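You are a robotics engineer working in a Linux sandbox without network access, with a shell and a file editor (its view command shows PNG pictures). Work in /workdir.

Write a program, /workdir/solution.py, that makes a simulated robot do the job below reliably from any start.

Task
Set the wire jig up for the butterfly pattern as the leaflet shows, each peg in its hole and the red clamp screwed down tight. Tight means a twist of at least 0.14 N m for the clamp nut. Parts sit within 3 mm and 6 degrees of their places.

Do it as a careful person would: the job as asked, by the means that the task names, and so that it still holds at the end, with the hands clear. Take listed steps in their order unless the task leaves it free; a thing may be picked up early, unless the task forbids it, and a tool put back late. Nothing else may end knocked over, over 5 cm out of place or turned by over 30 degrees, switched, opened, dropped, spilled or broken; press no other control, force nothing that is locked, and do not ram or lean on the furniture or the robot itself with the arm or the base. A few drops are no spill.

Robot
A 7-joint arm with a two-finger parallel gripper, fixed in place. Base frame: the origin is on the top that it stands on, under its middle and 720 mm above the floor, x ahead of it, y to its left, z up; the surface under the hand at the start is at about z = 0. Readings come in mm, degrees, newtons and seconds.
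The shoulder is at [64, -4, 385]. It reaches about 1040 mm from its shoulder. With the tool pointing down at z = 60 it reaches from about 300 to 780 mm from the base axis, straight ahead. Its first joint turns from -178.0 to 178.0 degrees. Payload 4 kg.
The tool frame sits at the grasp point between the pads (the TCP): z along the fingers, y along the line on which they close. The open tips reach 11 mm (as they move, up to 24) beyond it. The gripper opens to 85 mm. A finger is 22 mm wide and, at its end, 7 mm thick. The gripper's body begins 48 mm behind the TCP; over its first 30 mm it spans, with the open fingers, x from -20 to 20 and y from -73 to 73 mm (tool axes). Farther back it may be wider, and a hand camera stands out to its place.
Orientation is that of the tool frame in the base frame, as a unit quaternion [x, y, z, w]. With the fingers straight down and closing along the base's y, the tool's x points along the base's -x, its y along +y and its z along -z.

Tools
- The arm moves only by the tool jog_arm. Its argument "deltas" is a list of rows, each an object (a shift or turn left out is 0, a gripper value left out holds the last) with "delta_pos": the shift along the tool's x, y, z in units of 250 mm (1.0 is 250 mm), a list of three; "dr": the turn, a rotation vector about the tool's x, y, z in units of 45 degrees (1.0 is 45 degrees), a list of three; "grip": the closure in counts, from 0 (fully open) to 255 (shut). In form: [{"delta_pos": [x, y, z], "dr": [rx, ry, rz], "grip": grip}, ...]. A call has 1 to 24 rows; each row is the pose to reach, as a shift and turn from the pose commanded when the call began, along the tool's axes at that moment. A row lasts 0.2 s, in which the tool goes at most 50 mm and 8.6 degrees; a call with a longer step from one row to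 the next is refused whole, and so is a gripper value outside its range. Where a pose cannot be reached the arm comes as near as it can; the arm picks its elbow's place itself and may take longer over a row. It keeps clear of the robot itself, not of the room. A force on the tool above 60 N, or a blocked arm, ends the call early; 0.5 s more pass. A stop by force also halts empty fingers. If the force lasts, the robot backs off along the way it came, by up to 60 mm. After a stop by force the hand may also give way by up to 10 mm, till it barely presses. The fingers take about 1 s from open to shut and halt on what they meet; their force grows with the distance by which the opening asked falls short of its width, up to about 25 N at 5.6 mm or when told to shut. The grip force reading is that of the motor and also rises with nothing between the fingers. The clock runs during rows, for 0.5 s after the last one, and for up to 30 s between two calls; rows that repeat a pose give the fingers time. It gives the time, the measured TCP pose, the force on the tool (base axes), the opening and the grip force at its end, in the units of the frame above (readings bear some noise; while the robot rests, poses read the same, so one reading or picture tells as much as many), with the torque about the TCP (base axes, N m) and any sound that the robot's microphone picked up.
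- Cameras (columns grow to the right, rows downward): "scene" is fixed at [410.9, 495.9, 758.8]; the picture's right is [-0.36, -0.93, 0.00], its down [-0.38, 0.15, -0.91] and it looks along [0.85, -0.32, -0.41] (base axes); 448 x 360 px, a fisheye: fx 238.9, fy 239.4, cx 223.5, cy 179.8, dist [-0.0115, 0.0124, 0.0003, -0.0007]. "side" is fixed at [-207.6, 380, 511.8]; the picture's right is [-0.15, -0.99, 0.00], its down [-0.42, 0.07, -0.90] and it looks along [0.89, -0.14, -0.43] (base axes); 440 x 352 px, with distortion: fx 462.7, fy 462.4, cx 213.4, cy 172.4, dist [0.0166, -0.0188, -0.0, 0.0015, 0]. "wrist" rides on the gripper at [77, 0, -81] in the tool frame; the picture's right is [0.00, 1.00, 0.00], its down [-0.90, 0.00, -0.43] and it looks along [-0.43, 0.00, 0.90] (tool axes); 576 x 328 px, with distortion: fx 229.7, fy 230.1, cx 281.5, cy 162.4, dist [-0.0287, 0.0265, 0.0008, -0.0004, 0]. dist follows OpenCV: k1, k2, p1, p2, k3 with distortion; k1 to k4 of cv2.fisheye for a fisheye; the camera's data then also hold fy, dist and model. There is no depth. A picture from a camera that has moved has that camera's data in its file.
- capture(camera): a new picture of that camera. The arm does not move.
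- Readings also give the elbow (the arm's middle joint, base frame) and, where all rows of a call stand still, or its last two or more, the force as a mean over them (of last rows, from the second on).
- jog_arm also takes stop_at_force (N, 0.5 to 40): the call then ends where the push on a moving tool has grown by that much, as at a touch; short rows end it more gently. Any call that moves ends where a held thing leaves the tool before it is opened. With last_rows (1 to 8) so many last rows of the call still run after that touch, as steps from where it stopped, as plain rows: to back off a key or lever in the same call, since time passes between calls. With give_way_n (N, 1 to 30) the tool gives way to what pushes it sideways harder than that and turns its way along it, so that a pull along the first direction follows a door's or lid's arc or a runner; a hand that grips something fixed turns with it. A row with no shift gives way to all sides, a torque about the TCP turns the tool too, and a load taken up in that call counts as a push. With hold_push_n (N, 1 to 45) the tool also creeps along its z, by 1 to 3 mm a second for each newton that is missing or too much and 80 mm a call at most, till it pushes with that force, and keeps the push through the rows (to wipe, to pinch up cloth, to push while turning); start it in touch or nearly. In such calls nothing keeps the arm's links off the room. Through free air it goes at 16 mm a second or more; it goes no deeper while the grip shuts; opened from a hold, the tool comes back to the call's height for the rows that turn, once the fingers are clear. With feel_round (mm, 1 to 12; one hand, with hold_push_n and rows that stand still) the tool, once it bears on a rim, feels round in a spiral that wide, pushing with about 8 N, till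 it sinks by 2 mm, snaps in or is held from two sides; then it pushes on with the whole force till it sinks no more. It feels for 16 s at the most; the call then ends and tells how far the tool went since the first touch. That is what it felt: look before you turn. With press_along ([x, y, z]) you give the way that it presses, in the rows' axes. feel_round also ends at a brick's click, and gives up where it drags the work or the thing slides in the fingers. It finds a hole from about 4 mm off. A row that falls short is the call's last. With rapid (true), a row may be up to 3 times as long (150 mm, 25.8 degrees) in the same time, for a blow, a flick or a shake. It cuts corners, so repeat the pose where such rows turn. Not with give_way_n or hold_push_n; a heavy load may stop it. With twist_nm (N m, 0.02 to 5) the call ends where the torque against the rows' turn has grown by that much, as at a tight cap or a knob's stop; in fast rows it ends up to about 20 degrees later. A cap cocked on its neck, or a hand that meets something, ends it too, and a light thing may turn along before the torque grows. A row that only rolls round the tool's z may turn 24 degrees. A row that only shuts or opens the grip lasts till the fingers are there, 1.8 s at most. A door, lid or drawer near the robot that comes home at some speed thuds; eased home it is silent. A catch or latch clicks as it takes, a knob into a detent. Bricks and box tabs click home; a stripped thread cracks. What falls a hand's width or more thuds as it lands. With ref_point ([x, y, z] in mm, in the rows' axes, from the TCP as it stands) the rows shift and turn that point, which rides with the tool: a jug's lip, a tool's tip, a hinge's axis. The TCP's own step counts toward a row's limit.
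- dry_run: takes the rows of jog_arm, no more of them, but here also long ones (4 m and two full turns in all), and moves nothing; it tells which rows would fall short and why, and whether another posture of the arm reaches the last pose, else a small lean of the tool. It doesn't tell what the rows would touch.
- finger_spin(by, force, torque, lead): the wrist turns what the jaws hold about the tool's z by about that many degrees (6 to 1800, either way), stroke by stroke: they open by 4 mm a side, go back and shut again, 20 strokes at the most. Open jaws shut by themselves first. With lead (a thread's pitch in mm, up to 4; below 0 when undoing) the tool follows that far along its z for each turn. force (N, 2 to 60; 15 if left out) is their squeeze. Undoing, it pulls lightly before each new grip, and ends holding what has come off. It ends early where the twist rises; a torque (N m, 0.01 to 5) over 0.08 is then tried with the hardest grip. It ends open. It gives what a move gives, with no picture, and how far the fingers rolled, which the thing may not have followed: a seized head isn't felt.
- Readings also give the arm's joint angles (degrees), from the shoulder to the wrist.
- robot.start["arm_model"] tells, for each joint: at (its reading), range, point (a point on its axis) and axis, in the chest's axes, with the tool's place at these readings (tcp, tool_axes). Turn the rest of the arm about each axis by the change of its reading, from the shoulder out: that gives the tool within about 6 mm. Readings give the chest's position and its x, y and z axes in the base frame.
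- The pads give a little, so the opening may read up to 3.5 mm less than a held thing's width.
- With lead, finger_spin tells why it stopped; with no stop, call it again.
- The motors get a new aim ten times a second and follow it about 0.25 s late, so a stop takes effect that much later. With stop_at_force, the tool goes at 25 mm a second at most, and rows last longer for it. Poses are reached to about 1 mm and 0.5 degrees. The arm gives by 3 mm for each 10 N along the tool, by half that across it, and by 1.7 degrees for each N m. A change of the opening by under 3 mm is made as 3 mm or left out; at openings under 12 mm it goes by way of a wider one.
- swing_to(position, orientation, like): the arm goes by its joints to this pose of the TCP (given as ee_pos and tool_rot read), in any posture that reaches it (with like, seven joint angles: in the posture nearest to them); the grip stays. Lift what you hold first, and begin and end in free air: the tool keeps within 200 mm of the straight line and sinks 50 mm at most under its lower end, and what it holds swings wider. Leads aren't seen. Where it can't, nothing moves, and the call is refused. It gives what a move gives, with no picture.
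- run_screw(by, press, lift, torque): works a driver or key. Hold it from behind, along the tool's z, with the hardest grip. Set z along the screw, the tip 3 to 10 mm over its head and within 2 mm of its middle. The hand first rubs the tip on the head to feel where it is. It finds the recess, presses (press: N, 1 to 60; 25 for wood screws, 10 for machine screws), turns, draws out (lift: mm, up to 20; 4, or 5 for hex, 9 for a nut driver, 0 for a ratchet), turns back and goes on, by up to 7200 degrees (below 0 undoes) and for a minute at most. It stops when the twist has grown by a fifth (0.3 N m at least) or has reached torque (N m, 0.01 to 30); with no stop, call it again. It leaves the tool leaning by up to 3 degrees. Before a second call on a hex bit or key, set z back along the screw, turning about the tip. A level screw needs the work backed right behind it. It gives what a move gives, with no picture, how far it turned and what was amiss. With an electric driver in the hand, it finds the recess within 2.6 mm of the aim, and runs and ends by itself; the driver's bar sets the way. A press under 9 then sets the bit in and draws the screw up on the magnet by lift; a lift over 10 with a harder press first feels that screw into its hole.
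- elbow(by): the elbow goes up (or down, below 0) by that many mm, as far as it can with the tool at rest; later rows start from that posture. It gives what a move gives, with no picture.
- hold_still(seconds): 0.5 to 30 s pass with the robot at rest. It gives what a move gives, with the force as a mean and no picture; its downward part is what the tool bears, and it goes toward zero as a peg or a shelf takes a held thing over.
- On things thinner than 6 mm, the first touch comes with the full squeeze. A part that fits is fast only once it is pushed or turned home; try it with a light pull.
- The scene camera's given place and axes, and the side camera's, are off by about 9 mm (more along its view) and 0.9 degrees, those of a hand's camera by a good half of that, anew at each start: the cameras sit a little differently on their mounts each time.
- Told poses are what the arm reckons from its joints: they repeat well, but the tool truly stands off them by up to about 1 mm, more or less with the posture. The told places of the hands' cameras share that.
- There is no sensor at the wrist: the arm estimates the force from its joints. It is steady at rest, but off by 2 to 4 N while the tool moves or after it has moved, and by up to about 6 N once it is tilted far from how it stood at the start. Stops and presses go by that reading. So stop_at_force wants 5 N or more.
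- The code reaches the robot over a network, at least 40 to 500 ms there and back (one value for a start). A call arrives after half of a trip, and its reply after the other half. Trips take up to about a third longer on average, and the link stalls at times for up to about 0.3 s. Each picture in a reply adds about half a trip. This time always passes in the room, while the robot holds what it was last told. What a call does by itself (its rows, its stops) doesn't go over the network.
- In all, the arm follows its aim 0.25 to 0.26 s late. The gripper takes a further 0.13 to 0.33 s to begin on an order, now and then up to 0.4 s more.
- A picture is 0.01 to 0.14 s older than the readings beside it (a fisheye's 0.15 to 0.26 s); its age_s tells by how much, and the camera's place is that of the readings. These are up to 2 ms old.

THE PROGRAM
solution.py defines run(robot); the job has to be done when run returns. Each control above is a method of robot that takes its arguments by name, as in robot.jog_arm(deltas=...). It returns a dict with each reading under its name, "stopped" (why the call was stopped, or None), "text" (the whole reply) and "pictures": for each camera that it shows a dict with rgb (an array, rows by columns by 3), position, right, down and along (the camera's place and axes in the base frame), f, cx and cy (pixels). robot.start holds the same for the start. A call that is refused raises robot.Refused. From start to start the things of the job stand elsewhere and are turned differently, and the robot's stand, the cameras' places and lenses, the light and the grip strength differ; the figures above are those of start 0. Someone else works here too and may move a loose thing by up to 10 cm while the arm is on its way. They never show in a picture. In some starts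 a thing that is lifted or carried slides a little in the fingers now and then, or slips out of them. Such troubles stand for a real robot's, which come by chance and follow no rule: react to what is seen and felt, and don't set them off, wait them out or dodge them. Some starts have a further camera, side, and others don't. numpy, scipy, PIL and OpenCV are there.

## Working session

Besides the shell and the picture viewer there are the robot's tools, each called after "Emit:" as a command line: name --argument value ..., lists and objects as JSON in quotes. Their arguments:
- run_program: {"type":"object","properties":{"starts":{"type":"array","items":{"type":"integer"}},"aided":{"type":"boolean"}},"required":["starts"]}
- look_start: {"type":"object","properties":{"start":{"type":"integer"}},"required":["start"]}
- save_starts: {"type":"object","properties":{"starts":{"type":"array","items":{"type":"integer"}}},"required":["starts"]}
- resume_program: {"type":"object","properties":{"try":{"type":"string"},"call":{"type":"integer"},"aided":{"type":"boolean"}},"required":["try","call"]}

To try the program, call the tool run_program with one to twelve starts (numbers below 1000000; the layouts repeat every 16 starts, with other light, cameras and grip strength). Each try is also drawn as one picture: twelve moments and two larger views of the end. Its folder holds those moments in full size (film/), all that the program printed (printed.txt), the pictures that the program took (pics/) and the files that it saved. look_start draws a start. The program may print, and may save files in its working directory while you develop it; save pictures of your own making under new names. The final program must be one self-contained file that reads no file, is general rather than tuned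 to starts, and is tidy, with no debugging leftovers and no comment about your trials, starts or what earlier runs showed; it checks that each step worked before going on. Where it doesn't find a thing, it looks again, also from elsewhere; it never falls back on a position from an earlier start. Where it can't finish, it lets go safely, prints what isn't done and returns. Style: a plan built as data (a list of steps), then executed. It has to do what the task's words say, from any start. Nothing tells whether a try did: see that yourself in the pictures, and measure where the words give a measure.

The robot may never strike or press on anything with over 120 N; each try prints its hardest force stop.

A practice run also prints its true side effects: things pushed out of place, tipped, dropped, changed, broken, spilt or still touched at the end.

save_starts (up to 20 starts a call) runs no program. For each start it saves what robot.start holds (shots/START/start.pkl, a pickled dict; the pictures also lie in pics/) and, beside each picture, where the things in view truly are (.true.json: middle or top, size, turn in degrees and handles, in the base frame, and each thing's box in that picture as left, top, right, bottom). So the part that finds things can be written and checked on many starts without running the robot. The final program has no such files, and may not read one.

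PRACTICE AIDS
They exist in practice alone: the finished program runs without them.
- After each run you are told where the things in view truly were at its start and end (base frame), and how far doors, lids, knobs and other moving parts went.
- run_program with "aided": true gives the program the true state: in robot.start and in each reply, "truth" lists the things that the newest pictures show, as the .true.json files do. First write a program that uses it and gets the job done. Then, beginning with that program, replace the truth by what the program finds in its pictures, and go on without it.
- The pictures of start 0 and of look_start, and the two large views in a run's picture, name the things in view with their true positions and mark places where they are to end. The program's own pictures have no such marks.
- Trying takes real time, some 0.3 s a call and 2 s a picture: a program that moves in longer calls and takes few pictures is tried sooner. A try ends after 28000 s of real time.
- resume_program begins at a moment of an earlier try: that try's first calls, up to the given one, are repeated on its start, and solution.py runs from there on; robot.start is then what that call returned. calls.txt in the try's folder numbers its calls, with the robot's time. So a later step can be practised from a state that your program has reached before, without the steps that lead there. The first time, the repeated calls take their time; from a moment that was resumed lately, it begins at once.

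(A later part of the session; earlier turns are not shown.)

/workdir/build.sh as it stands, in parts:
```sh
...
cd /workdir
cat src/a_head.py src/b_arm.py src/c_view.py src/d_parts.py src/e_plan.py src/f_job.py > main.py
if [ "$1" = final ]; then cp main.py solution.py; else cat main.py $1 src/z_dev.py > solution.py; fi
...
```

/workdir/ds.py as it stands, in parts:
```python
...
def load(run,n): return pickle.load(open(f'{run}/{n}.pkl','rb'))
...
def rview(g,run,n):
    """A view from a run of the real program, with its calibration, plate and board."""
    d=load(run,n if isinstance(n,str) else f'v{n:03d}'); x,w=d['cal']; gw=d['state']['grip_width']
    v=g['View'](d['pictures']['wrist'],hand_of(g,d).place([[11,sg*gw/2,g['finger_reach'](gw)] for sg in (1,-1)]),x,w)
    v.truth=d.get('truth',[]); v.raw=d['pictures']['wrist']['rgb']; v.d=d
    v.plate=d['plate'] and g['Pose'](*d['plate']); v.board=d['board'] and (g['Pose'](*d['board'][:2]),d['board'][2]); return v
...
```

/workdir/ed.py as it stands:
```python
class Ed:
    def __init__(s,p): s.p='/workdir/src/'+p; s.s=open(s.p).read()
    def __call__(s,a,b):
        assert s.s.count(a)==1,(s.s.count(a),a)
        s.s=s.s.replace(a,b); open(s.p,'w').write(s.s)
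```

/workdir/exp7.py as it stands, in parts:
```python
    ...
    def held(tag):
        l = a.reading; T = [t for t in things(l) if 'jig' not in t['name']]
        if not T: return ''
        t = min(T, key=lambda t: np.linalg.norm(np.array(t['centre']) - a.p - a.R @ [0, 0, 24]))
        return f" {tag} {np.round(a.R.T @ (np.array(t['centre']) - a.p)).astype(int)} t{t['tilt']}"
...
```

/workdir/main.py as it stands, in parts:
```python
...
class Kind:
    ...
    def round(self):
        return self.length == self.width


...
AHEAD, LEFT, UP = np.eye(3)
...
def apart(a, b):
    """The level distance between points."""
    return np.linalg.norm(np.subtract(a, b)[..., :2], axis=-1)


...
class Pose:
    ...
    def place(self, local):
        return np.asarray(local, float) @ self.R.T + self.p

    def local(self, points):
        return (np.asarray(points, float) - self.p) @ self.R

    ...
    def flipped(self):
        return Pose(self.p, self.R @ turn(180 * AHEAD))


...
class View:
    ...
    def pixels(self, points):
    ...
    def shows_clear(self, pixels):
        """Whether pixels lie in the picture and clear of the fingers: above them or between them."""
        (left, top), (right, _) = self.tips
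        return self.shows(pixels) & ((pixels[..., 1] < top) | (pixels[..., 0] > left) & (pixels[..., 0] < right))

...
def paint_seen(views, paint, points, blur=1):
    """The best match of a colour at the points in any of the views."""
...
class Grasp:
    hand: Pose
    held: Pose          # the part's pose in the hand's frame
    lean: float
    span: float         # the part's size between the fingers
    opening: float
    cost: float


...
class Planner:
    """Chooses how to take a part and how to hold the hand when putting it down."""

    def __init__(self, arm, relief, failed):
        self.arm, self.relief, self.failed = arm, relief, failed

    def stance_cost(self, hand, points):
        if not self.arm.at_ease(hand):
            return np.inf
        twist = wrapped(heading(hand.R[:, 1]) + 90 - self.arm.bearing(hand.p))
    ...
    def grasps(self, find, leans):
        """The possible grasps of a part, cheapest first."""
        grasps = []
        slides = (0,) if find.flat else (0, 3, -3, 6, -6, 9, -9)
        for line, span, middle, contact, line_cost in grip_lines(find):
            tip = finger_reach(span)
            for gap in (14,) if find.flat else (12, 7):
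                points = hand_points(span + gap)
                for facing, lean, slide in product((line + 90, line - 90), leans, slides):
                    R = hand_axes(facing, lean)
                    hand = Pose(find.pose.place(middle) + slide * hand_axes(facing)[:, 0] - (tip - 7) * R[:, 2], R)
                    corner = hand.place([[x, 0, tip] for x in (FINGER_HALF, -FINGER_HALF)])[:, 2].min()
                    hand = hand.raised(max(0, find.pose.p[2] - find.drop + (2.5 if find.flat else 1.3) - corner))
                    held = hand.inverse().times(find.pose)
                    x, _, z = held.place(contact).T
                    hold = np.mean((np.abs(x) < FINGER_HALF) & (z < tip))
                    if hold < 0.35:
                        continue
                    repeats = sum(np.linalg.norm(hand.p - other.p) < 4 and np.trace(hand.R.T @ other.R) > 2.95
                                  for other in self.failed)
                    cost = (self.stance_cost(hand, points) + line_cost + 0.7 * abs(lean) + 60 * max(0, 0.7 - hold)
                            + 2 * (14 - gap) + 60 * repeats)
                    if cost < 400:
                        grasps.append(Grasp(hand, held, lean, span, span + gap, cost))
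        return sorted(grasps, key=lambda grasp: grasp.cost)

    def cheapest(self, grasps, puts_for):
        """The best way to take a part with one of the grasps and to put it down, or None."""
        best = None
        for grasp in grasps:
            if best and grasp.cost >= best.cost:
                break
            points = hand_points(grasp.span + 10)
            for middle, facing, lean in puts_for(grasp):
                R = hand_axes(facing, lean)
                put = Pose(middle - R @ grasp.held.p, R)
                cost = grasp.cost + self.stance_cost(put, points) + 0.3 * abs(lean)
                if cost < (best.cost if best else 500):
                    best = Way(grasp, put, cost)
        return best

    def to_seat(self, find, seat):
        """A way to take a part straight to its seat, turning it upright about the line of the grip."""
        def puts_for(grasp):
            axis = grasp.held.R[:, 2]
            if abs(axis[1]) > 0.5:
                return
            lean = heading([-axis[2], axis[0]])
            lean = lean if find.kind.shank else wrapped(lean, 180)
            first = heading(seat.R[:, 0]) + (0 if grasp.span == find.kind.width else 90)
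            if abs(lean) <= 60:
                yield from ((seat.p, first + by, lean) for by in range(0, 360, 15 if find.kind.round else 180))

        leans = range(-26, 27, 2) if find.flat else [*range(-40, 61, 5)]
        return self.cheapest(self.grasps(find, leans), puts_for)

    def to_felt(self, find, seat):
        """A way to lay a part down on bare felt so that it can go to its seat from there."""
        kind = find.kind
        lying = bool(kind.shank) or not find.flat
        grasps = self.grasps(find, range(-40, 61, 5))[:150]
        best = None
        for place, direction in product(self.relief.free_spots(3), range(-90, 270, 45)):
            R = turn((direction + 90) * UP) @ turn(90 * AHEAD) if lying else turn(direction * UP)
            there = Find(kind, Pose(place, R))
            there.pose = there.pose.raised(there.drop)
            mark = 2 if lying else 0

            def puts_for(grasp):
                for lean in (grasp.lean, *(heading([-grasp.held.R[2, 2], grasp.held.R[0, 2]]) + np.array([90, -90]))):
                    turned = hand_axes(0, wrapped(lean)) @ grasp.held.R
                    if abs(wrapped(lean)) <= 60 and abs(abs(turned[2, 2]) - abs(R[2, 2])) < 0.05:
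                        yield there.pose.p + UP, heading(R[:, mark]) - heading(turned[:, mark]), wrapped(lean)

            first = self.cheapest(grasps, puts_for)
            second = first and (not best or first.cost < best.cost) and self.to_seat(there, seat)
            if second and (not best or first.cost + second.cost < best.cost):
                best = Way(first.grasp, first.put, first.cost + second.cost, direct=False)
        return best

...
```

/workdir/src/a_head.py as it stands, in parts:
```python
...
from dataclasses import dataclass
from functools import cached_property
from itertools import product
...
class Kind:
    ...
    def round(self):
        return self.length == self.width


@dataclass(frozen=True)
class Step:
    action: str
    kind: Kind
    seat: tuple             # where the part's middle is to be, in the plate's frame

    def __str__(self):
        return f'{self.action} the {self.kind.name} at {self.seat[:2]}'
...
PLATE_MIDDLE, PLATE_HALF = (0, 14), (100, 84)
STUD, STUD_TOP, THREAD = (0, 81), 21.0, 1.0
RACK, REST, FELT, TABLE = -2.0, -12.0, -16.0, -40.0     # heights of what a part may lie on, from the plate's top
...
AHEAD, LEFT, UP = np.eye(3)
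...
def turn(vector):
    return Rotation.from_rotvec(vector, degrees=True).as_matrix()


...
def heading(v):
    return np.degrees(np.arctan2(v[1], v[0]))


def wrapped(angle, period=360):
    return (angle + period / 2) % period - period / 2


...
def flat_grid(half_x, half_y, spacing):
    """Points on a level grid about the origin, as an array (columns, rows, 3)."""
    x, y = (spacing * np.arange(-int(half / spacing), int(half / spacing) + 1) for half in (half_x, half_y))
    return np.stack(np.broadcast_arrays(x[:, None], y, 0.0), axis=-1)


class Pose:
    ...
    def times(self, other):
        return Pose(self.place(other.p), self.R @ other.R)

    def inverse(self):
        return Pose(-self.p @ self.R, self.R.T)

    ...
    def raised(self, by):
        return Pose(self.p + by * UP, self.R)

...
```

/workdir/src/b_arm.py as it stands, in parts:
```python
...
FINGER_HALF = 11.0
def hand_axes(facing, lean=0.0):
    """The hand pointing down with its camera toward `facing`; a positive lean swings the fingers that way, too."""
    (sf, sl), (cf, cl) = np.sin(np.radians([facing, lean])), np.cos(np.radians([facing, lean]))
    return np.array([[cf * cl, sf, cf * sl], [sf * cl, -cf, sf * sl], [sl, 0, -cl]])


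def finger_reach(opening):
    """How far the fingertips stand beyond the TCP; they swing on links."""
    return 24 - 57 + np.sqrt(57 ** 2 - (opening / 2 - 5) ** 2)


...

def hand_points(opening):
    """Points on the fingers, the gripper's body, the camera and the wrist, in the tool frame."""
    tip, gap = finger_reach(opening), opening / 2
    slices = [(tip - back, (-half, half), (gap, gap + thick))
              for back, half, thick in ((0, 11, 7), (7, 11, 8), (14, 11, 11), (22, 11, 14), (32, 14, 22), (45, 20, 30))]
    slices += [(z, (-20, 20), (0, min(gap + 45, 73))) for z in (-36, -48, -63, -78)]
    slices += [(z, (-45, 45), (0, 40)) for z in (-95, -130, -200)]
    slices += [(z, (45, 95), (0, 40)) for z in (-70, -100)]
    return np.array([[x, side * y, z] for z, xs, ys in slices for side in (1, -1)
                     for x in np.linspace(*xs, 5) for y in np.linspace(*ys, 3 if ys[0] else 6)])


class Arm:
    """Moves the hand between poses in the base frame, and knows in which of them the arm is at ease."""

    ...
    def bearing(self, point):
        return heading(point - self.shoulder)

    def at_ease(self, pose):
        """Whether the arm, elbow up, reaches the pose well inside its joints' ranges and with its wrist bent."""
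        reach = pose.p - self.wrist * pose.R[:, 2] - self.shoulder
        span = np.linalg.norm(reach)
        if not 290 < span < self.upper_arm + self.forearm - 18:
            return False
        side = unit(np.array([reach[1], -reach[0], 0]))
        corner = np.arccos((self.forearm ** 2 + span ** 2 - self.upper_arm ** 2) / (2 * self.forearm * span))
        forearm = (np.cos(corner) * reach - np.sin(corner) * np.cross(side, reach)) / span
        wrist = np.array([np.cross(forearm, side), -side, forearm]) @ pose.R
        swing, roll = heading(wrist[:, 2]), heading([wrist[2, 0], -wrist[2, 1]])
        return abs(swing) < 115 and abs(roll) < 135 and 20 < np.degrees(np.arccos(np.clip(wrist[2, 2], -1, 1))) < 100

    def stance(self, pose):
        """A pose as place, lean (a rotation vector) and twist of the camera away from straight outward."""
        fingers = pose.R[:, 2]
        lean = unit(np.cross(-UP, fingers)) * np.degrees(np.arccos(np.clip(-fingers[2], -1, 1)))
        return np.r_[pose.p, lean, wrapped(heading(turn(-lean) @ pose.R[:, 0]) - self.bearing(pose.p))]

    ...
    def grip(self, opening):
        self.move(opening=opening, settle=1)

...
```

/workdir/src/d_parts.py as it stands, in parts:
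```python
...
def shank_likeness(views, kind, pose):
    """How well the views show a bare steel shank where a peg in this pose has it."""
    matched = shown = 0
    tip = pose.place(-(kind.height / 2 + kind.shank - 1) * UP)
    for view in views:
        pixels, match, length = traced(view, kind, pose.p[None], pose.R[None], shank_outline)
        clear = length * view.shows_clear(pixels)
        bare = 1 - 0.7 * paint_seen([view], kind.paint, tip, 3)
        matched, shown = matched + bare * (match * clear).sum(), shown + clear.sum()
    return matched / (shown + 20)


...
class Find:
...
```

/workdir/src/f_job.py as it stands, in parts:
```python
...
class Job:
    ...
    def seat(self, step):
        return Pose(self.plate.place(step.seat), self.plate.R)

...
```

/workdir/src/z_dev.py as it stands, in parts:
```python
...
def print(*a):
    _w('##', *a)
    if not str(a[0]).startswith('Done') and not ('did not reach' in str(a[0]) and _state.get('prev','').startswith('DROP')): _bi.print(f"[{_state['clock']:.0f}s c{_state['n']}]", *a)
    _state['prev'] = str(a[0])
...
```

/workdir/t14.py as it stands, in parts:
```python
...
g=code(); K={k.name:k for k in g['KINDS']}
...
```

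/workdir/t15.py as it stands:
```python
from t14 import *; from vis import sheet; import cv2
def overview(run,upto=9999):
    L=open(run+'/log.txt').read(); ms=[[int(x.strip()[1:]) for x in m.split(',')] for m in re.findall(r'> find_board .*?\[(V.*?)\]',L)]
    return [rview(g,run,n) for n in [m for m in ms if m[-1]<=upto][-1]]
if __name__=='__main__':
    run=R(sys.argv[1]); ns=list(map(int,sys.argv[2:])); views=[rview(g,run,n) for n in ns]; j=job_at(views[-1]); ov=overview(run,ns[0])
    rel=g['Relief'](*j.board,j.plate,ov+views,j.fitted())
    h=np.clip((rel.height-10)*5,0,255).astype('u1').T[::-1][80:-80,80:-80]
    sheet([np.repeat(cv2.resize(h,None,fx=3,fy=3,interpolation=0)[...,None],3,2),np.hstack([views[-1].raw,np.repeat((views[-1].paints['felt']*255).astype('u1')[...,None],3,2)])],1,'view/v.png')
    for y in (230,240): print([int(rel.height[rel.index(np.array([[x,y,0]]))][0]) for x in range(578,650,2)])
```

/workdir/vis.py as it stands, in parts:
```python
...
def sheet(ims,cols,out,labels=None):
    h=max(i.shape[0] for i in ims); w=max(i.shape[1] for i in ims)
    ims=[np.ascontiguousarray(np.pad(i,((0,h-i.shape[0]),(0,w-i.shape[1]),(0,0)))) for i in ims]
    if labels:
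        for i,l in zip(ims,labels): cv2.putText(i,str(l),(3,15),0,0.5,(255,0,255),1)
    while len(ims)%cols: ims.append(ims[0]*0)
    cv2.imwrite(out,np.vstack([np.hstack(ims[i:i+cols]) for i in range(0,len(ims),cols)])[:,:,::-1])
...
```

View /workdir/view/v.png

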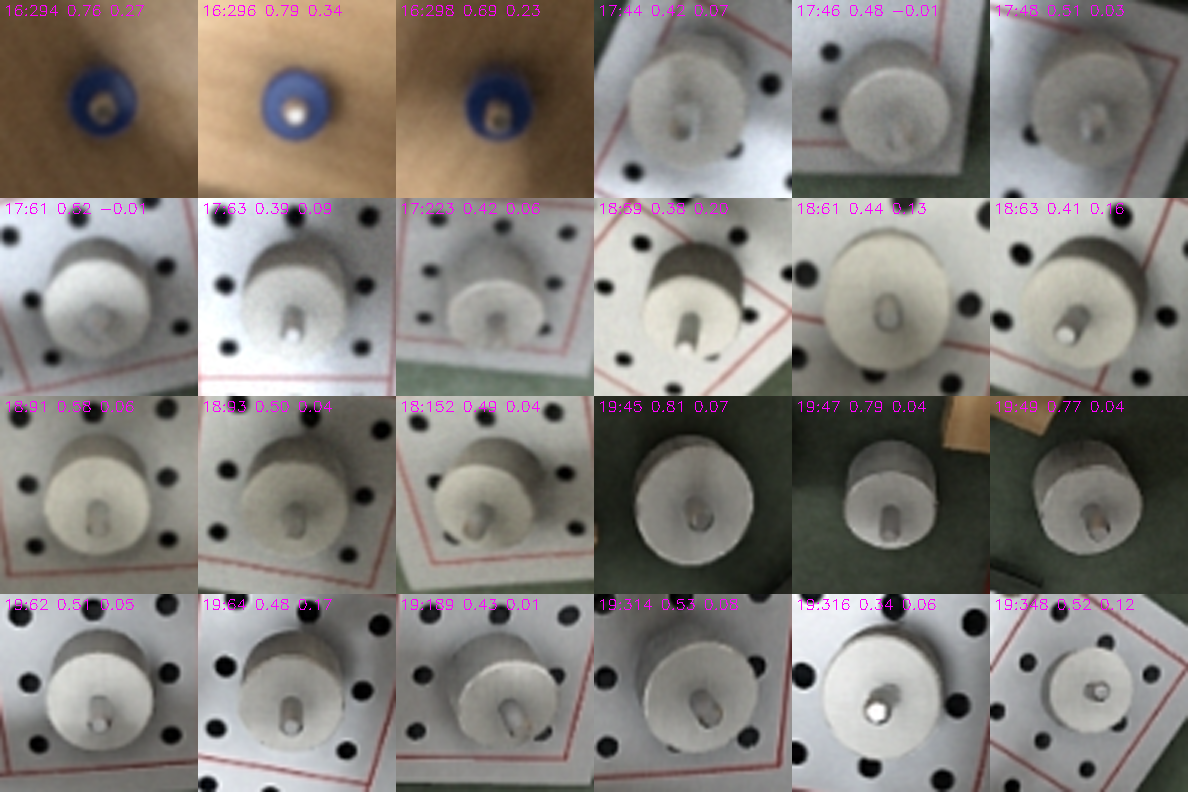

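View /workdir/runs/020_start18/film.png

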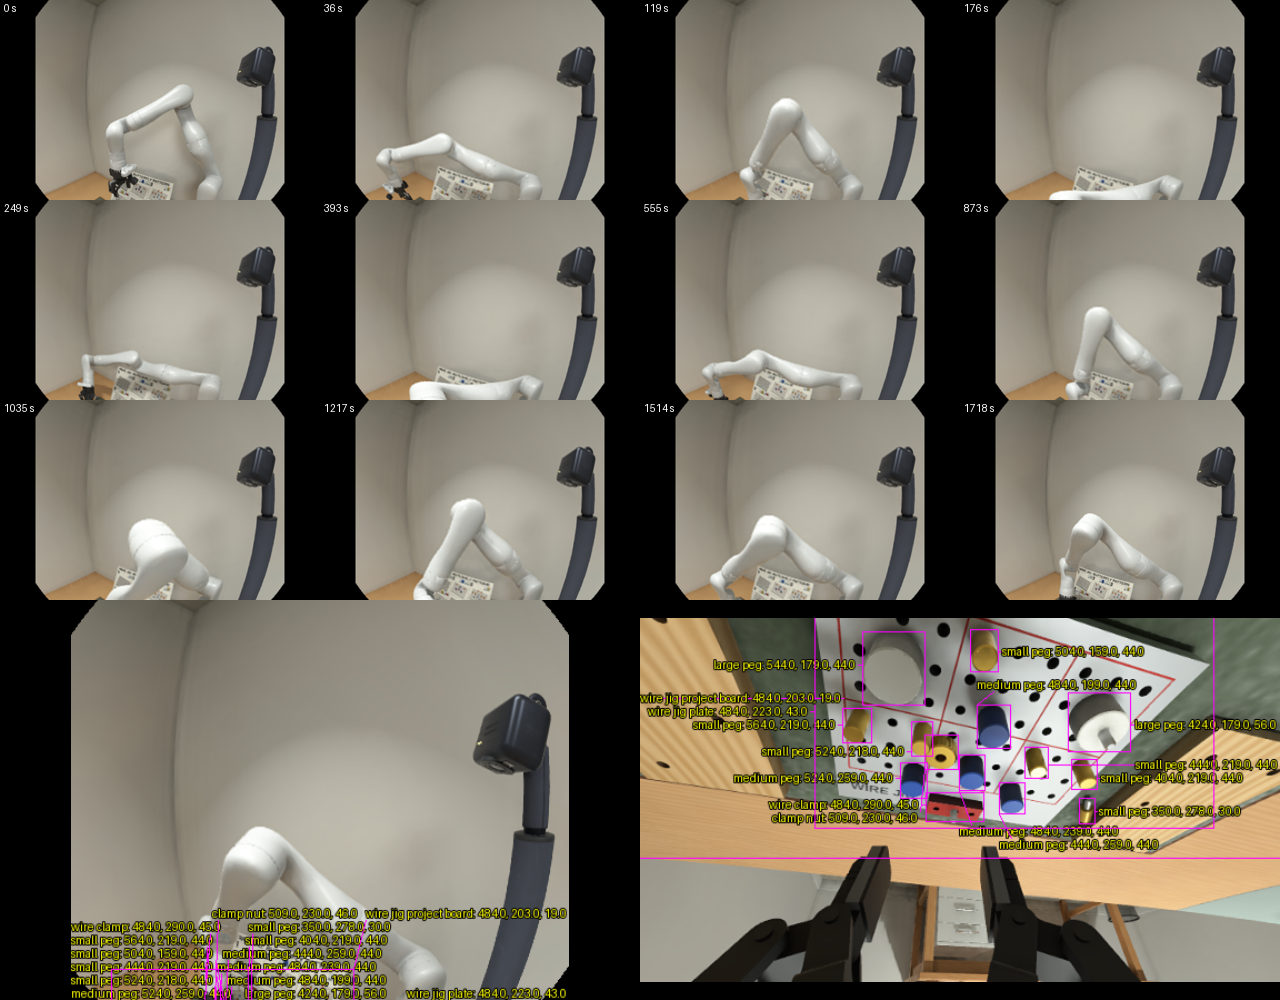

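```bash
cd /workdir && cat > t18.py <<'E'
# dataset of standing pegs (upright / upside down) per view
from t14 import *; import random
out=[]; random.seed(0)
for run in sorted(glob.glob('runs/018_*')+glob.glob('runs/019_*')+glob.glob('runs/020_*')):
    vs=sorted(int(f[-7:-4]) for f in glob.glob(run+'/v*.pkl'))[8:]
    for n in vs:
        d=load(run,f'v{n:03d}')
        if d['state']['grip_width']<80: continue
        v=None
        for t in d['truth']:
            if 'peg' not in t['name'] or 8<t['tilt']<172: continue
            down=t['tilt']>170
            if not down and random.random()>0.12: continue
            v=v or rview(g,run,n); k=K[t['name']]
            p=np.array(t['centre'])+[0,0,-6 if down else 6]; c=v.pixels(p)
            if np.linalg.norm(c-[281,140])>90 or not v.shows_clear(c+[0,25]): continue
            f=g['spot_near']([v],k,g['Pose'](p,np.eye(3)),2)
            if f.score>0.25: out.append((run,n,k.name,down,f.pose.p,f.score))
pickle.dump(out,open('stand.pkl','wb'))
from collections import Counter; print(Counter((o[2],o[3]) for o in out))
E
time python3 t18.py; tail -30 runs/020_start19/printed.txt; python3 - <<'E'
import pickle,glob
for f in sorted(glob.glob('/workdir/runs/020_start19/v*.pkl'))[-110::6]:
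    d=pickle.load(open(f,'rb')); print(f[-8:],[ (t['centre'],t['tilt']) for t in d['truth'] if 'nut' in t['name']], d['plate'][0].round())
E
```

```text
Counter({('small peg', False): 150, ('medium peg', False): 144, ('large peg', True): 88, ('large peg', False): 52, ('medium peg', True): 3})
[1727s c739] STOP the jaws are shut, and hold nothing
[1729s c740] STOP the jaws are shut, and hold nothing
[1732s c741] STOP the jaws are shut, and hold nothing
[1734s c742] STOP the jaws are shut, and hold nothing
[1738s c745] The nut is not down tight yet.
felt 2
Traceback (most recent call last):
  File "solution.py", line 1467, in run
    try: _run(_Proxy(robot))
         ~~~~^^^^^^^^^^^^^^^
  File "solution.py", line 1370, in run
    job.carry_out(step)
    ~~~~~~~~~~~~~^^^^^^
  File "solution.py", line 1398, in _co2
    try: _co(self,step)
         ~~~^^^^^^^^^^^
  File "solution.py", line 1343, in carry_out
    getattr(self, step.action)(step)
    ~~~~~~~~~~~~~~~~~~~~~~~~~~^^^^^^
  File "solution.py", line 1436, in g
    try: r = fn(*a, **k)
             ~~^^^^^^^^^
  File "solution.py", line 1336, in tighten
    self.done.remove(started)
    ~~~~~~~~~~~~~~~~^^^^^^^^^
ValueError: list.remove(x): x not in list
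v324.pkl [([284.0, 168.0, 34.0], 0)] [484. 261.  41.]
v346.pkl [([284.0, 168.0, 34.0], 0)] [484. 261.  41.]
v358.pkl [([284.0, 168.0, 34.0], 0)] [484. 261.  41.]
v370.pkl [([284.0, 168.0, 34.0], 0)] [484. 261.  41.]
v391.pkl [([284.0, 168.0, 34.0], 0)] [484. 261.  41.]
v420.pkl [([284.0, 168.0, 34.0], 0)] [484. 260.  41.]
v440.pkl [([284.0, 168.0, 34.0], 0)] [484. 261.  41.]
v459.pkl [([284.0, 168.0, 34.0], 0)] [484. 261.  41.]
v480.pkl [([26.0, 707.0, -714.0], 0)] [484. 261.  41.]
v492.pkl [([26.0, 707.0, -714.0], 0)] [484. 261.  41.]
v504.pkl [([26.0, 707.0, -714.0], 0)] [484. 261.  41.]
v516.pkl [([26.0, 707.0, -714.0], 0)] [484. 261.  41.]
v528.pkl [([26.0, 707.0, -714.0], 0)] [484. 261.  41.]
v540.pkl [([26.0, 707.0, -714.0], 0)] [484. 261.  41.]
v552.pkl [([26.0, 707.0, -714.0], 0)] [484. 261.  41.]
v564.pkl [([26.0, 707.0, -714.0], 0)] [484. 261.  41.]
v576.pkl [([26.0, 707.0, -714.0], 0)] [484. 261.  41.]
v589.pkl [([26.0, 707.0, -714.0], 0)] [484. 261.  41.]
v749.pkl [([26.0, 707.0, -714.0], 0)] [484. 261.  41.]
real	0m17.546s
user	0m16.315s
sys	0m1.375s
```

```bash
cd /workdir && cat > t19.py <<'E'
from t14 import *
Pose=g['Pose']; UP=g['UP']; apart=g['apart']
def stub(views,kind,pose):
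    radius=kind.width/2
    face=g['flat_grid'](radius,radius,radius/8).reshape(-1,3); face=face[apart(face,0)<radius*0.8]+kind.height/2*UP
    out=[]
    for view in views:
        pixels=view.pixels(pose.place(face))
        if not view.shows_clear(pixels).all(): continue
        sight=pose.local(view.camera.p)-face
        reach=sight[:,:2]/sight[:,2:]*kind.shank
        along=np.clip(-(face[:,:2]*reach).sum(1)/np.maximum((reach**2).sum(1),1e-6),0,1)
        off=np.linalg.norm(face[:,:2]+along[:,None]*reach,axis=1)
        hidden,plain=off<2.5,off>4.0
        if plain.sum()<10: plain=off>np.percentile(off,75)
        col=np.log(g['sample'](view.rgb,pixels)+6)
        A=np.c_[face[:,:2],np.ones(len(face))]
        res=col-A@np.linalg.lstsq(A[plain],col[plain],rcond=None)[0]
        r=np.linalg.norm(res,axis=1)
        out.append((r[hidden].mean(),r[plain].mean()))
    return out
if __name__=='__main__':
    S=pickle.load(open('stand.pkl','rb')); res={}
    for run,n,name,down,p,s in S:
        v=rview(g,run,n); o=stub([v],K[name],Pose(p,np.eye(3)))
        if o: res.setdefault((name,down),[]).append((*o[0],g['shank_likeness']([v],K[name],Pose(p,np.eye(3)).flipped()),int(run[-2:].strip('t')),n))
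    for k,r in res.items():
        r=np.array(r); print(k,len(r))
        for nm,x in (('diff',r[:,0]-r[:,1]),('ratio',r[:,0]/(r[:,1]+0.01)),('old',r[:,2])): print('   ',nm,np.percentile(x,[0,2,10,50,90,98,100]).round(3))
E
python3 t19.py
```

```text
('medium peg', False) 144
    diff [-0.02 -0.01 -0.    0.02  0.05  0.08  0.1 ]
    ratio [0.32 0.41 0.73 1.12 1.71 2.02 2.24]
    old [-0.1  -0.09 -0.08 -0.    0.02  0.03  0.06]
('small peg', False) 150
    diff [-0.03 -0.    0.03  0.09  0.15  0.22  0.27]
    ratio [0.66 0.9  1.16 2.23 3.78 4.08 5.51]
    old [-0.16 -0.14 -0.1  -0.04  0.02  0.04  0.07]
('large peg', False) 50
    diff [-0.01 -0.01 -0.    0.    0.01  0.02  0.02]
    ratio [0.17 0.2  0.31 0.59 1.   1.17 1.26]
    old [-0.04 -0.02 -0.01  0.    0.01  0.02  0.03]
('medium peg', True) 3
    diff [0.92 0.92 0.93 0.98 1.18 1.22 1.23]
    ratio [ 4.56  4.74  5.47  9.11 11.55 12.03 12.15]
    old [0.23 0.24 0.24 0.27 0.33 0.34 0.34]
('large peg', True) 88
    diff [0.05 0.08 0.25 0.49 0.7  0.75 0.78]
    ratio [ 1.47  1.71  3.93  8.27 15.29 17.16 19.1 ]
    old [-0.01 -0.01  0.03  0.07  0.14  0.2   0.2 ]
```

```bash
cd /workdir && python3 - <<'E'
from t15 import *
ims=[]
for tag in ('020_start16','020_start18','019_start10','019_start14'):
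    run=R(tag); ov=overview(run,40); v=rview(g,run,sorted(int(f[-7:-4]) for f in glob.glob(run+'/v*.pkl'))[16]); board,half=v.board
    cells=g['flat_grid'](300,190,1)+g['FELT']*g['UP']; pts=g['Pose']([*board.p[:2],v.plate.p[2]],board.R).place(cells)
    best=np.zeros(pts.shape); w=np.zeros(pts.shape[:2])
    for o in ov:
        px=o.pixels(pts); d=pts-o.camera.p; q=(-d[...,2]/np.linalg.norm(d,axis=-1))*o.shows_clear(px)
        m=q>w; best[m]=g['sample'](o.rgb,px)[m]; w=np.maximum(w,q)
    felt=g['paint_seen'](ov,'felt',pts)
    ims+= [np.clip(best*1.2,0,255).astype('u1').transpose(1,0,2)[::-1], np.repeat((felt.T[::-1]*255).astype('u1')[...,None],3,2)]
    print(tag,v.plate.p.round(),g['heading'](v.plate.R[:,0]).round(),half,v.plate.local(board.p).round())
sheet(ims,2,'view/v.png')
E
```

```text
020_start16 [534. 159.  40.] -0.0 [288. 142.] [  0.  -6. -16.]
020_start18 [484. 209.  40.] -0.0 [288. 142.] [ -0.  -6. -16.]
019_start10 [534. 158.  40.] 0.0 [288. 142.] [  0.  -6. -16.]
019_start14 [534. 159.  40.] -0.0 [288. 142.] [  0.  -6. -16.]
```

View /workdir/view/v.png

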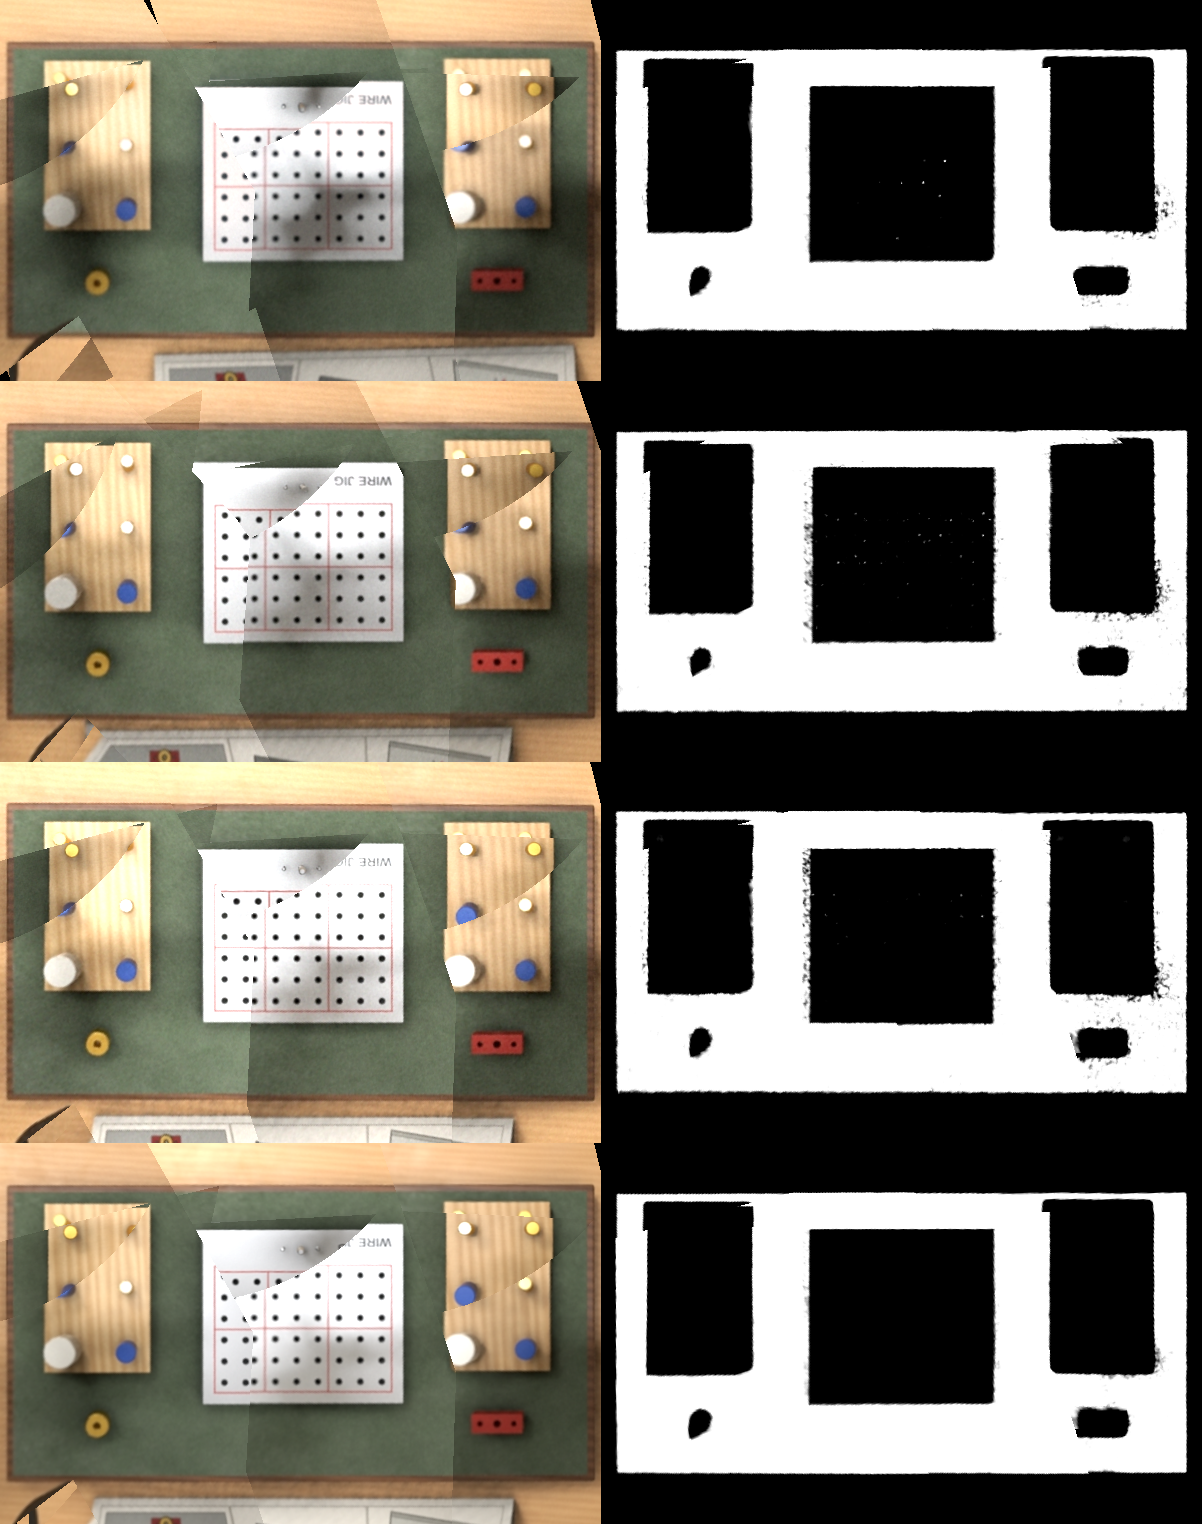

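```bash
cd /workdir && mkdir -p old/v5 && cp src/* old/v5/ && cat > src/e_plan.py <<'E'
# ---------------------------------------------------------------------------------------------------- planning grips

LEAFLET_HEIGHT, LEAFLET_SLOPE = 280.0, 2.5
NEARNESS_COSTS = (100, 50, 20, 8)               # of passing 0, 1, 2 and 3 mm from something
GAP_COSTS = {14: 0, 9: 10, 5: 35}               # by how much the open fingers stand wider than the part
SLIDES, RISES = range(-14, 15, 2), (0, 3, 6)    # of the hand, from a centred and deep grip
SLIGHT_LEANS, ALL_LEANS = range(-26, 27, 2), range(-60, 61, 5)
CHEAP, HOPELESS = 130, 500


class Relief:
    """How high things stand on and around the board, in cells of 1 mm."""

    def __init__(self, board, half, plate, views, parts):
        self.board, self.half = board, half
        self.cells = flat_grid(*half + 30, 1)
        points = board.place(self.cells)
        self.inset = np.min(half - np.abs(self.cells[..., :2]), axis=-1)
        covered = cv2.medianBlur(np.uint8(paint_seen(views, 'felt', points) < 0.5), 5)
        racks = cv2.morphologyEx(covered, cv2.MORPH_OPEN, np.ones((37, 37))) > 0
        height = np.select([self.inset < -8, racks & (self.inset > 6)], [TABLE, RACK], FELT)
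        on_plate = plate.local(points)[..., :2]
        height[np.all(np.abs(on_plate - PLATE_MIDDLE) <= PLATE_HALF, axis=-1)] = 0
        height[np.all(np.abs(on_plate - STUD) < (19, 3), axis=-1)] = STUD_TOP / 3
        height[apart(on_plate, STUD) < 4] = STUD_TOP
        height += plate.p[2]
        for part in parts:
            hull = part.pose.place(part.kind.hull)
            footprint = cv2.convexHull(np.int32(np.transpose(self.index(hull))[:, ::-1]))
            under = cv2.fillConvexPoly(np.zeros(height.shape, np.uint8), footprint, 1) > 0
            height[under] = np.maximum(height[under], hull[:, 2].max())
        self.heights = np.dstack([cv2.dilate(height, cv2.getStructuringElement(cv2.MORPH_ELLIPSE, (2 * r + 1,) * 2))
                                  for r in range(len(NEARNESS_COSTS))])

    def index(self, points):
        index = np.round(self.board.local(points) - self.cells[0, 0]).astype(int)
        return tuple(np.clip(index[..., axis], 0, self.cells.shape[axis] - 1) for axis in (0, 1))

    def leaflet(self, points):
        """The height of the leaflet at the points. It leans back from the board's edge opposite the stud."""
        behind = -self.half[1] - self.board.local(points)[..., 1]
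        return self.board.p[2] + TABLE - FELT + np.clip(LEAFLET_SLOPE * behind, 0, LEAFLET_HEIGHT)

    def crowding(self, places, points):
        """The cost of how near a body, given as points about its place, comes to things at each of the places."""
        lowest = points + places[np.argmin(places[:, 2])]
        top = np.maximum(self.leaflet(lowest) + 40, self.heights[..., 0].max())
        points = places[:, None] + points[lowest[:, 2] < top]
        heights = np.maximum(self.heights[self.index(points)], self.leaflet(points)[..., None])
        depths = np.max(heights - points[..., 2:], axis=1, initial=0)
        return np.minimum(depths / 2, 1) @ NEARNESS_COSTS + 20 * depths[:, 0]

    def free_spots(self, count):
        """The roomiest places on bare felt, those near the middle first."""
        bare = (self.heights[..., 0] < self.board.p[2] + 1) & (self.inset > 0)
        room = cv2.distanceTransform(np.uint8(bare), cv2.DIST_L2, 5)
        worth = np.where(room > 20, room - np.abs(self.cells[..., 0]) / 25, -np.inf)
        spots = []
        while len(spots) < count and worth.max() > -np.inf:
            cell = self.cells.reshape(-1, 3)[np.argmax(worth)]
            spots.append(self.board.place(cell))
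            worth[apart(self.cells, cell) < 80] = -np.inf
        return spots


@dataclass
class Line:
    """A level line along which the fingers can close on a part."""
    heading: float
    span: float             # the part's size between the fingers
    middle: np.ndarray
    contact: np.ndarray     # points that the pads should cover
    cost: float = 0.0
    square: bool = True     # whether the part keeps its pose when it is squeezed


@dataclass
class Grasp:
    hand: Pose
    held: Pose              # the part's pose in the hand's frame
    lean: float
    span: float
    opening: float
    square: bool
    cost: float


@dataclass
class Way:
    grasp: Grasp
    put: Pose               # the hand's pose for putting the part down
    cost: float
    direct: bool = True


def axis_points(find, length):
    return find.pose.place(np.outer(np.linspace(-0.45, 0.45, 10), length * UP))


def square_lines(find):
    kind, middle, R = find.kind, find.pose.p, find.pose.R
    contact = axis_points(find, kind.height)
    if not kind.round:
        return [Line(heading(R[:, axis]), span, middle, contact, cost + 200 * abs(R[2, axis]))
                for axis, span, cost in ((1, kind.width, 0), (0, kind.length, 40)) if abs(R[2, axis]) < 0.7]
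    if find.flat:
        return [Line(angle, kind.width, middle, contact) for angle in range(0, 180, 15)]
    lines = [Line(heading(R[:, 2]) + 90, kind.width, middle, contact)]
    if abs(R[2, 2]) < 0.1:
        middle = find.pose.place(-kind.shank / 2 * UP)
        end_face = middle + np.outer(np.linspace(-2, 2, 5), UP)
        lines.append(Line(heading(R[:, 2]), kind.height + kind.shank, middle, end_face, 40))
    return lines


def oblique_lines(find):
    hull = find.kind.hull @ find.pose.R.T
    lines = []
    for angle in range(0, 180, 10):
        way = hand_axes(angle)[:, 0]
        low, high = (hull @ way).min(), (hull @ way).max()
        lines.append(Line(angle, high - low, find.pose.p + (low + high) / 2 * way, axis_points(find, find.kind.height),
                          cost=30, square=False))
    return lines


class Planner:
    """Chooses how to take a part and how to hold the hand when putting it down."""

    def __init__(self, arm, relief, failed):
        self.arm, self.relief, self.failed = arm, relief, failed

    def stance_cost(self, hand):
        twist = wrapped(heading(hand.R[:, 1]) + 90 - self.arm.bearing(hand.p))
        return 0.15 * abs(twist) + 4 * self.arm.strain(hand)

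    def grasps_along(self, find, line, facing, lean):
        """The grasps of a part with the hand turned one way."""
        R, tip = hand_axes(facing, lean), finger_reach(line.span)
        centred = line.middle - (tip - 7) * R[:, 2]
        floor = find.pose.p[2] - find.drop + (2.5 if find.flat else 1.3)
        centred[2] = max(centred[2], floor - tip * R[2, 2] + FINGER_HALF * abs(R[2, 0]))
        cost = self.stance_cost(Pose(centred, R)) + line.cost + 0.7 * abs(lean)
        if cost > HOPELESS:
            return
        offsets = np.array(list(product(SLIDES, RISES)))
        places = centred + offsets @ [hand_axes(facing)[:, 0], UP]
        x, _, z = np.moveaxis((line.contact - places[:, None]) @ R, -1, 0)
        hold = np.mean((np.abs(x) < FINGER_HALF - 1.5) & (z < tip - 1), axis=1)
        costs = cost + 60 * np.maximum(0, 0.7 - hold) + np.abs(offsets) @ [2 if find.flat else 0.5, 4]
        for other in self.failed:
            costs += 60 * (np.linalg.norm(places - other.p, axis=1) < 5) * (np.trace(R.T @ other.R) > 2.95)
        places, costs = places[hold > 0.35], costs[hold > 0.35]
        if not len(places):
            return
        by_gap = [costs + gap_cost + self.relief.crowding(places, hand_points(round(line.span) + gap) @ R.T)
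                  for gap, gap_cost in GAP_COSTS.items()]
        for place, cost, choice in zip(places, np.min(by_gap, axis=0), np.argmin(by_gap, axis=0)):
            if cost < min(HOPELESS, np.min(by_gap) + 40):
                hand, opening = Pose(place, R), line.span + list(GAP_COSTS)[choice]
                yield Grasp(hand, hand.inverse().times(find.pose), lean, line.span, opening, line.square, cost)

    def grasps(self, find, lines, leans):
        """The possible grasps of a part, cheapest first."""
        return sorted((grasp for line, side, lean in product(lines, (90, -90), leans)
                       for grasp in self.grasps_along(find, line, line.heading + side, lean)), key=lambda g: g.cost)

    def cheapest(self, grasps, puts_for, limit=HOPELESS):
        """The best way to take a part with one of the grasps and to put it down, or None."""
        best = None
        for grasp in grasps:
            if grasp.cost >= limit:
                break
            for middle, facing, lean in puts_for(grasp):
                R = hand_axes(facing, lean)
                put = Pose(middle - R @ grasp.held.p, R)
                cost = grasp.cost + self.stance_cost(put) + 0.3 * abs(lean)
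                if cost < limit:
                    cost += self.relief.crowding(put.p[None], hand_points(round(grasp.span) + 10) @ R.T)[0]
                if cost < limit:
                    best, limit = Way(grasp, put, cost), cost
        return best

    def to_seat(self, find, seat, limit=HOPELESS):
        """A way to take a part straight to its seat, turning it upright about the line of the grip."""
        def puts_for(grasp):
            axis = grasp.held.R[:, 2]
            lean = heading([-axis[2], axis[0]])
            lean = lean if find.kind.shank else wrapped(lean, 180)
            first = heading(seat.R[:, 0]) + (0 if grasp.span == find.kind.width else 90)
            if abs(axis[1]) < 0.5 and abs(lean) <= 60.5:
                yield from ((seat.p, first + by, lean) for by in range(0, 360, 15 if find.kind.round else 180))

        grasps = self.grasps(find, square_lines(find), SLIGHT_LEANS if find.flat else ALL_LEANS)
        return self.cheapest(grasps, puts_for, limit)

    def by_way_of_felt(self, find, seat, limit):
        """A way to lay a part down on bare felt so that it can go to its seat from there."""
        lying = bool(find.kind.shank) or not find.flat
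        mark = 2 if lying else 0
        grasps = self.grasps(find, square_lines(find), ALL_LEANS)[:400]
        best = None
        for place, direction in product(self.relief.free_spots(3), range(-90, 270, 45)):
            R = turn((direction + 90) * UP) @ turn(90 * AHEAD) if lying else turn(direction * UP)
            there = Find(find.kind, Pose(place, R))
            there.pose = there.pose.raised(there.drop)

            def puts_for(grasp):
                levelling = heading([-grasp.held.R[2, 2], grasp.held.R[0, 2]])
                for lean in (grasp.lean, wrapped(levelling + 90, 180)):
                    turned = hand_axes(0, lean) @ grasp.held.R
                    if abs(lean) <= 60.5 and abs(abs(turned[2, 2]) - abs(R[2, 2])) < 0.05:
                        yield there.pose.p + UP, heading(R[:, mark]) - heading(turned[:, mark]), lean

            first = self.cheapest(grasps, puts_for, limit - 80)
            second = first and self.to_seat(there, seat, limit - 40 - first.cost)
            if second:
                limit = first.cost + 40 + second.cost
                best = Way(first.grasp, first.put, limit, direct=False)
        return best

    def into_the_open(self, find, limit):
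        """A way to pinch a hemmed-in part anyhow and to lay it on bare felt."""
        middles = [spot + (find.drop + 1) * UP for spot in self.relief.free_spots(2)]
        grasps = self.grasps(find, square_lines(find) + oblique_lines(find), ALL_LEANS[2:-2])[:400]
        way = self.cheapest(grasps, lambda grasp: product(middles, range(0, 360, 30), [grasp.lean]), limit - 150)
        return way and Way(way.grasp, way.put, way.cost + 150, direct=False)

    def best_way(self, find, seat):
        """The best way to bring a part to its seat or nearer to it, or None."""
        best = self.to_seat(find, seat)
        if not best or best.cost > CHEAP:
            best = self.by_way_of_felt(find, seat, best.cost if best else HOPELESS) or best
        if not best or best.cost > CHEAP + 80:
            best = self.into_the_open(find, best.cost if best else HOPELESS + 150) or best
        return best
E
python3 - <<'E'
from ed import Ed
e=Ed('a_head.py')
e('from functools import cached_property','from functools import cache, cached_property')
e('''        return self.length == self.width

''','''        return self.length == self.width

    @cached_property
    def hull(self):
        """Points that span its body and its shank."""
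        rim = [(np.cos(a), np.sin(a)) for a in np.arange(16) * np.pi / 8] if self.round else product((1, -1), repeat=2)
        body = np.array([(x, y, z) for x, y in rim for z in (1, -1)]) * [self.length, self.width, self.height] / 2
        return np.r_[body, [[0, 0, -self.height / 2 - self.shank]]]

''')
e=Ed('b_arm.py')
e('''def hand_points(opening):
    """Points on the fingers, the gripper's body, the camera and the wrist, in the tool frame."""
    tip, gap = finger_reach(opening), opening / 2
    slices = [(tip - back, (-half, half), (gap, gap + thick))
              for back, half, thick in ((0, 11, 7), (7, 11, 8), (14, 11, 11), (22, 11, 14), (32, 14, 22), (45, 20, 30))]
    slices += [(z, (-20, 20), (0, min(gap + 45, 73))) for z in (-36, -48, -63, -78)]
    slices += [(z, (-45, 45), (0, 40)) for z in (-95, -130, -200)]
    slices += [(z, (45, 95), (0, 40)) for z in (-70, -100)]
    return np.array([[x, side * y, z] for z, xs, ys in slices for side in (1, -1)
                     for x in np.linspace(*xs, 5) for y in np.linspace(*ys, 3 if ys[0] else 6)])
''','''@cache
def hand_points(opening):
    """Points on the fingers, the gripper's body, the camera and the wrist, in the tool frame."""
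    tip, gap = finger_reach(opening), opening / 2
    backs = np.r_[0:24:3, 24:48:5]
    halves, thicknesses = (np.interp(backs, (0, 7, 14, 22, 32, 45), sizes)
                           for sizes in ((11, 11, 11, 11, 14, 20), (7, 8, 11, 14, 22, 30)))
    slices = [(tip - back, (-half, half), (gap, gap + thick)) for back, half, thick in zip(backs, halves, thicknesses)]
    slices += [(z, (-20, 20), (0, min(gap + 45, 73))) for z in (-36, -48, -63, -78)]
    slices += [(z, (-45, 45), (0, 40)) for z in (-95, -130, -200)]
    slices += [(z, (45, 95), (0, 40)) for z in (-70, -100)]
    return np.array([[x, side * y, z] for z, xs, ys in slices for side in (1, -1)
                     for x in np.linspace(*xs, 5) for y in np.linspace(*ys, 2 if ys[0] else 6)])
''')
s=e.s; a=s.index('    def at_ease'); b=s.index('    def stance')
e(s[a:b],'''    def strain(self, pose):
        """By how much the wrist is too straight in a pose, elbow up; endless where the joints come near their limits."""
        reach = pose.p - self.wrist * pose.R[:, 2] - self.shoulder
        span = np.sqrt(reach @ reach)
        if not 290 < span < self.upper_arm + self.forearm - 18:
            return np.inf
        corner = np.arccos((self.forearm ** 2 + span ** 2 - self.upper_arm ** 2) / (2 * self.forearm * span))
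        forearm = hand_axes(heading(reach), 90 + np.degrees(np.arcsin(reach[2] / span) - corner))
        wrist = forearm.T @ pose.R
        swing, roll = heading(-wrist[:, 2]), heading([-wrist[2, 0], wrist[2, 1]])
        bend = np.degrees(np.arccos(min(wrist[2, 2], 1)))
        return max(0, 20 - bend) if abs(swing) < 115 and abs(roll) < 135 and 7 < bend < 100 else np.inf

''')
E
python3 - <<'E'
import re,numpy as np,pickle
from ds import *
old={}; exec(''.join(open(f'old/v5/{f}.py').read() for f in ('a_head','b_arm')),old)
new={}; exec(''.join(open(f'src/{f}.py').read() for f in ('a_head','b_arm')),new)
class Rb: start=pickle.load(open('shots/1/start.pkl','rb'))
a,b=old['Arm'](Rb),new['Arm'](Rb); rng=np.random.default_rng(0); same=0; n=0; 
for i in range(4000):
    p=new['Pose']([rng.uniform(250,800),rng.uniform(-100,400),rng.uniform(20,300)],new['hand_axes'](rng.uniform(-180,180),rng.uniform(-60,60)))
    same+=a.at_ease(p)==(b.strain(p)==0); n+=a.at_ease(p)
print(same,n)
E
```

```text
2598 1708
```

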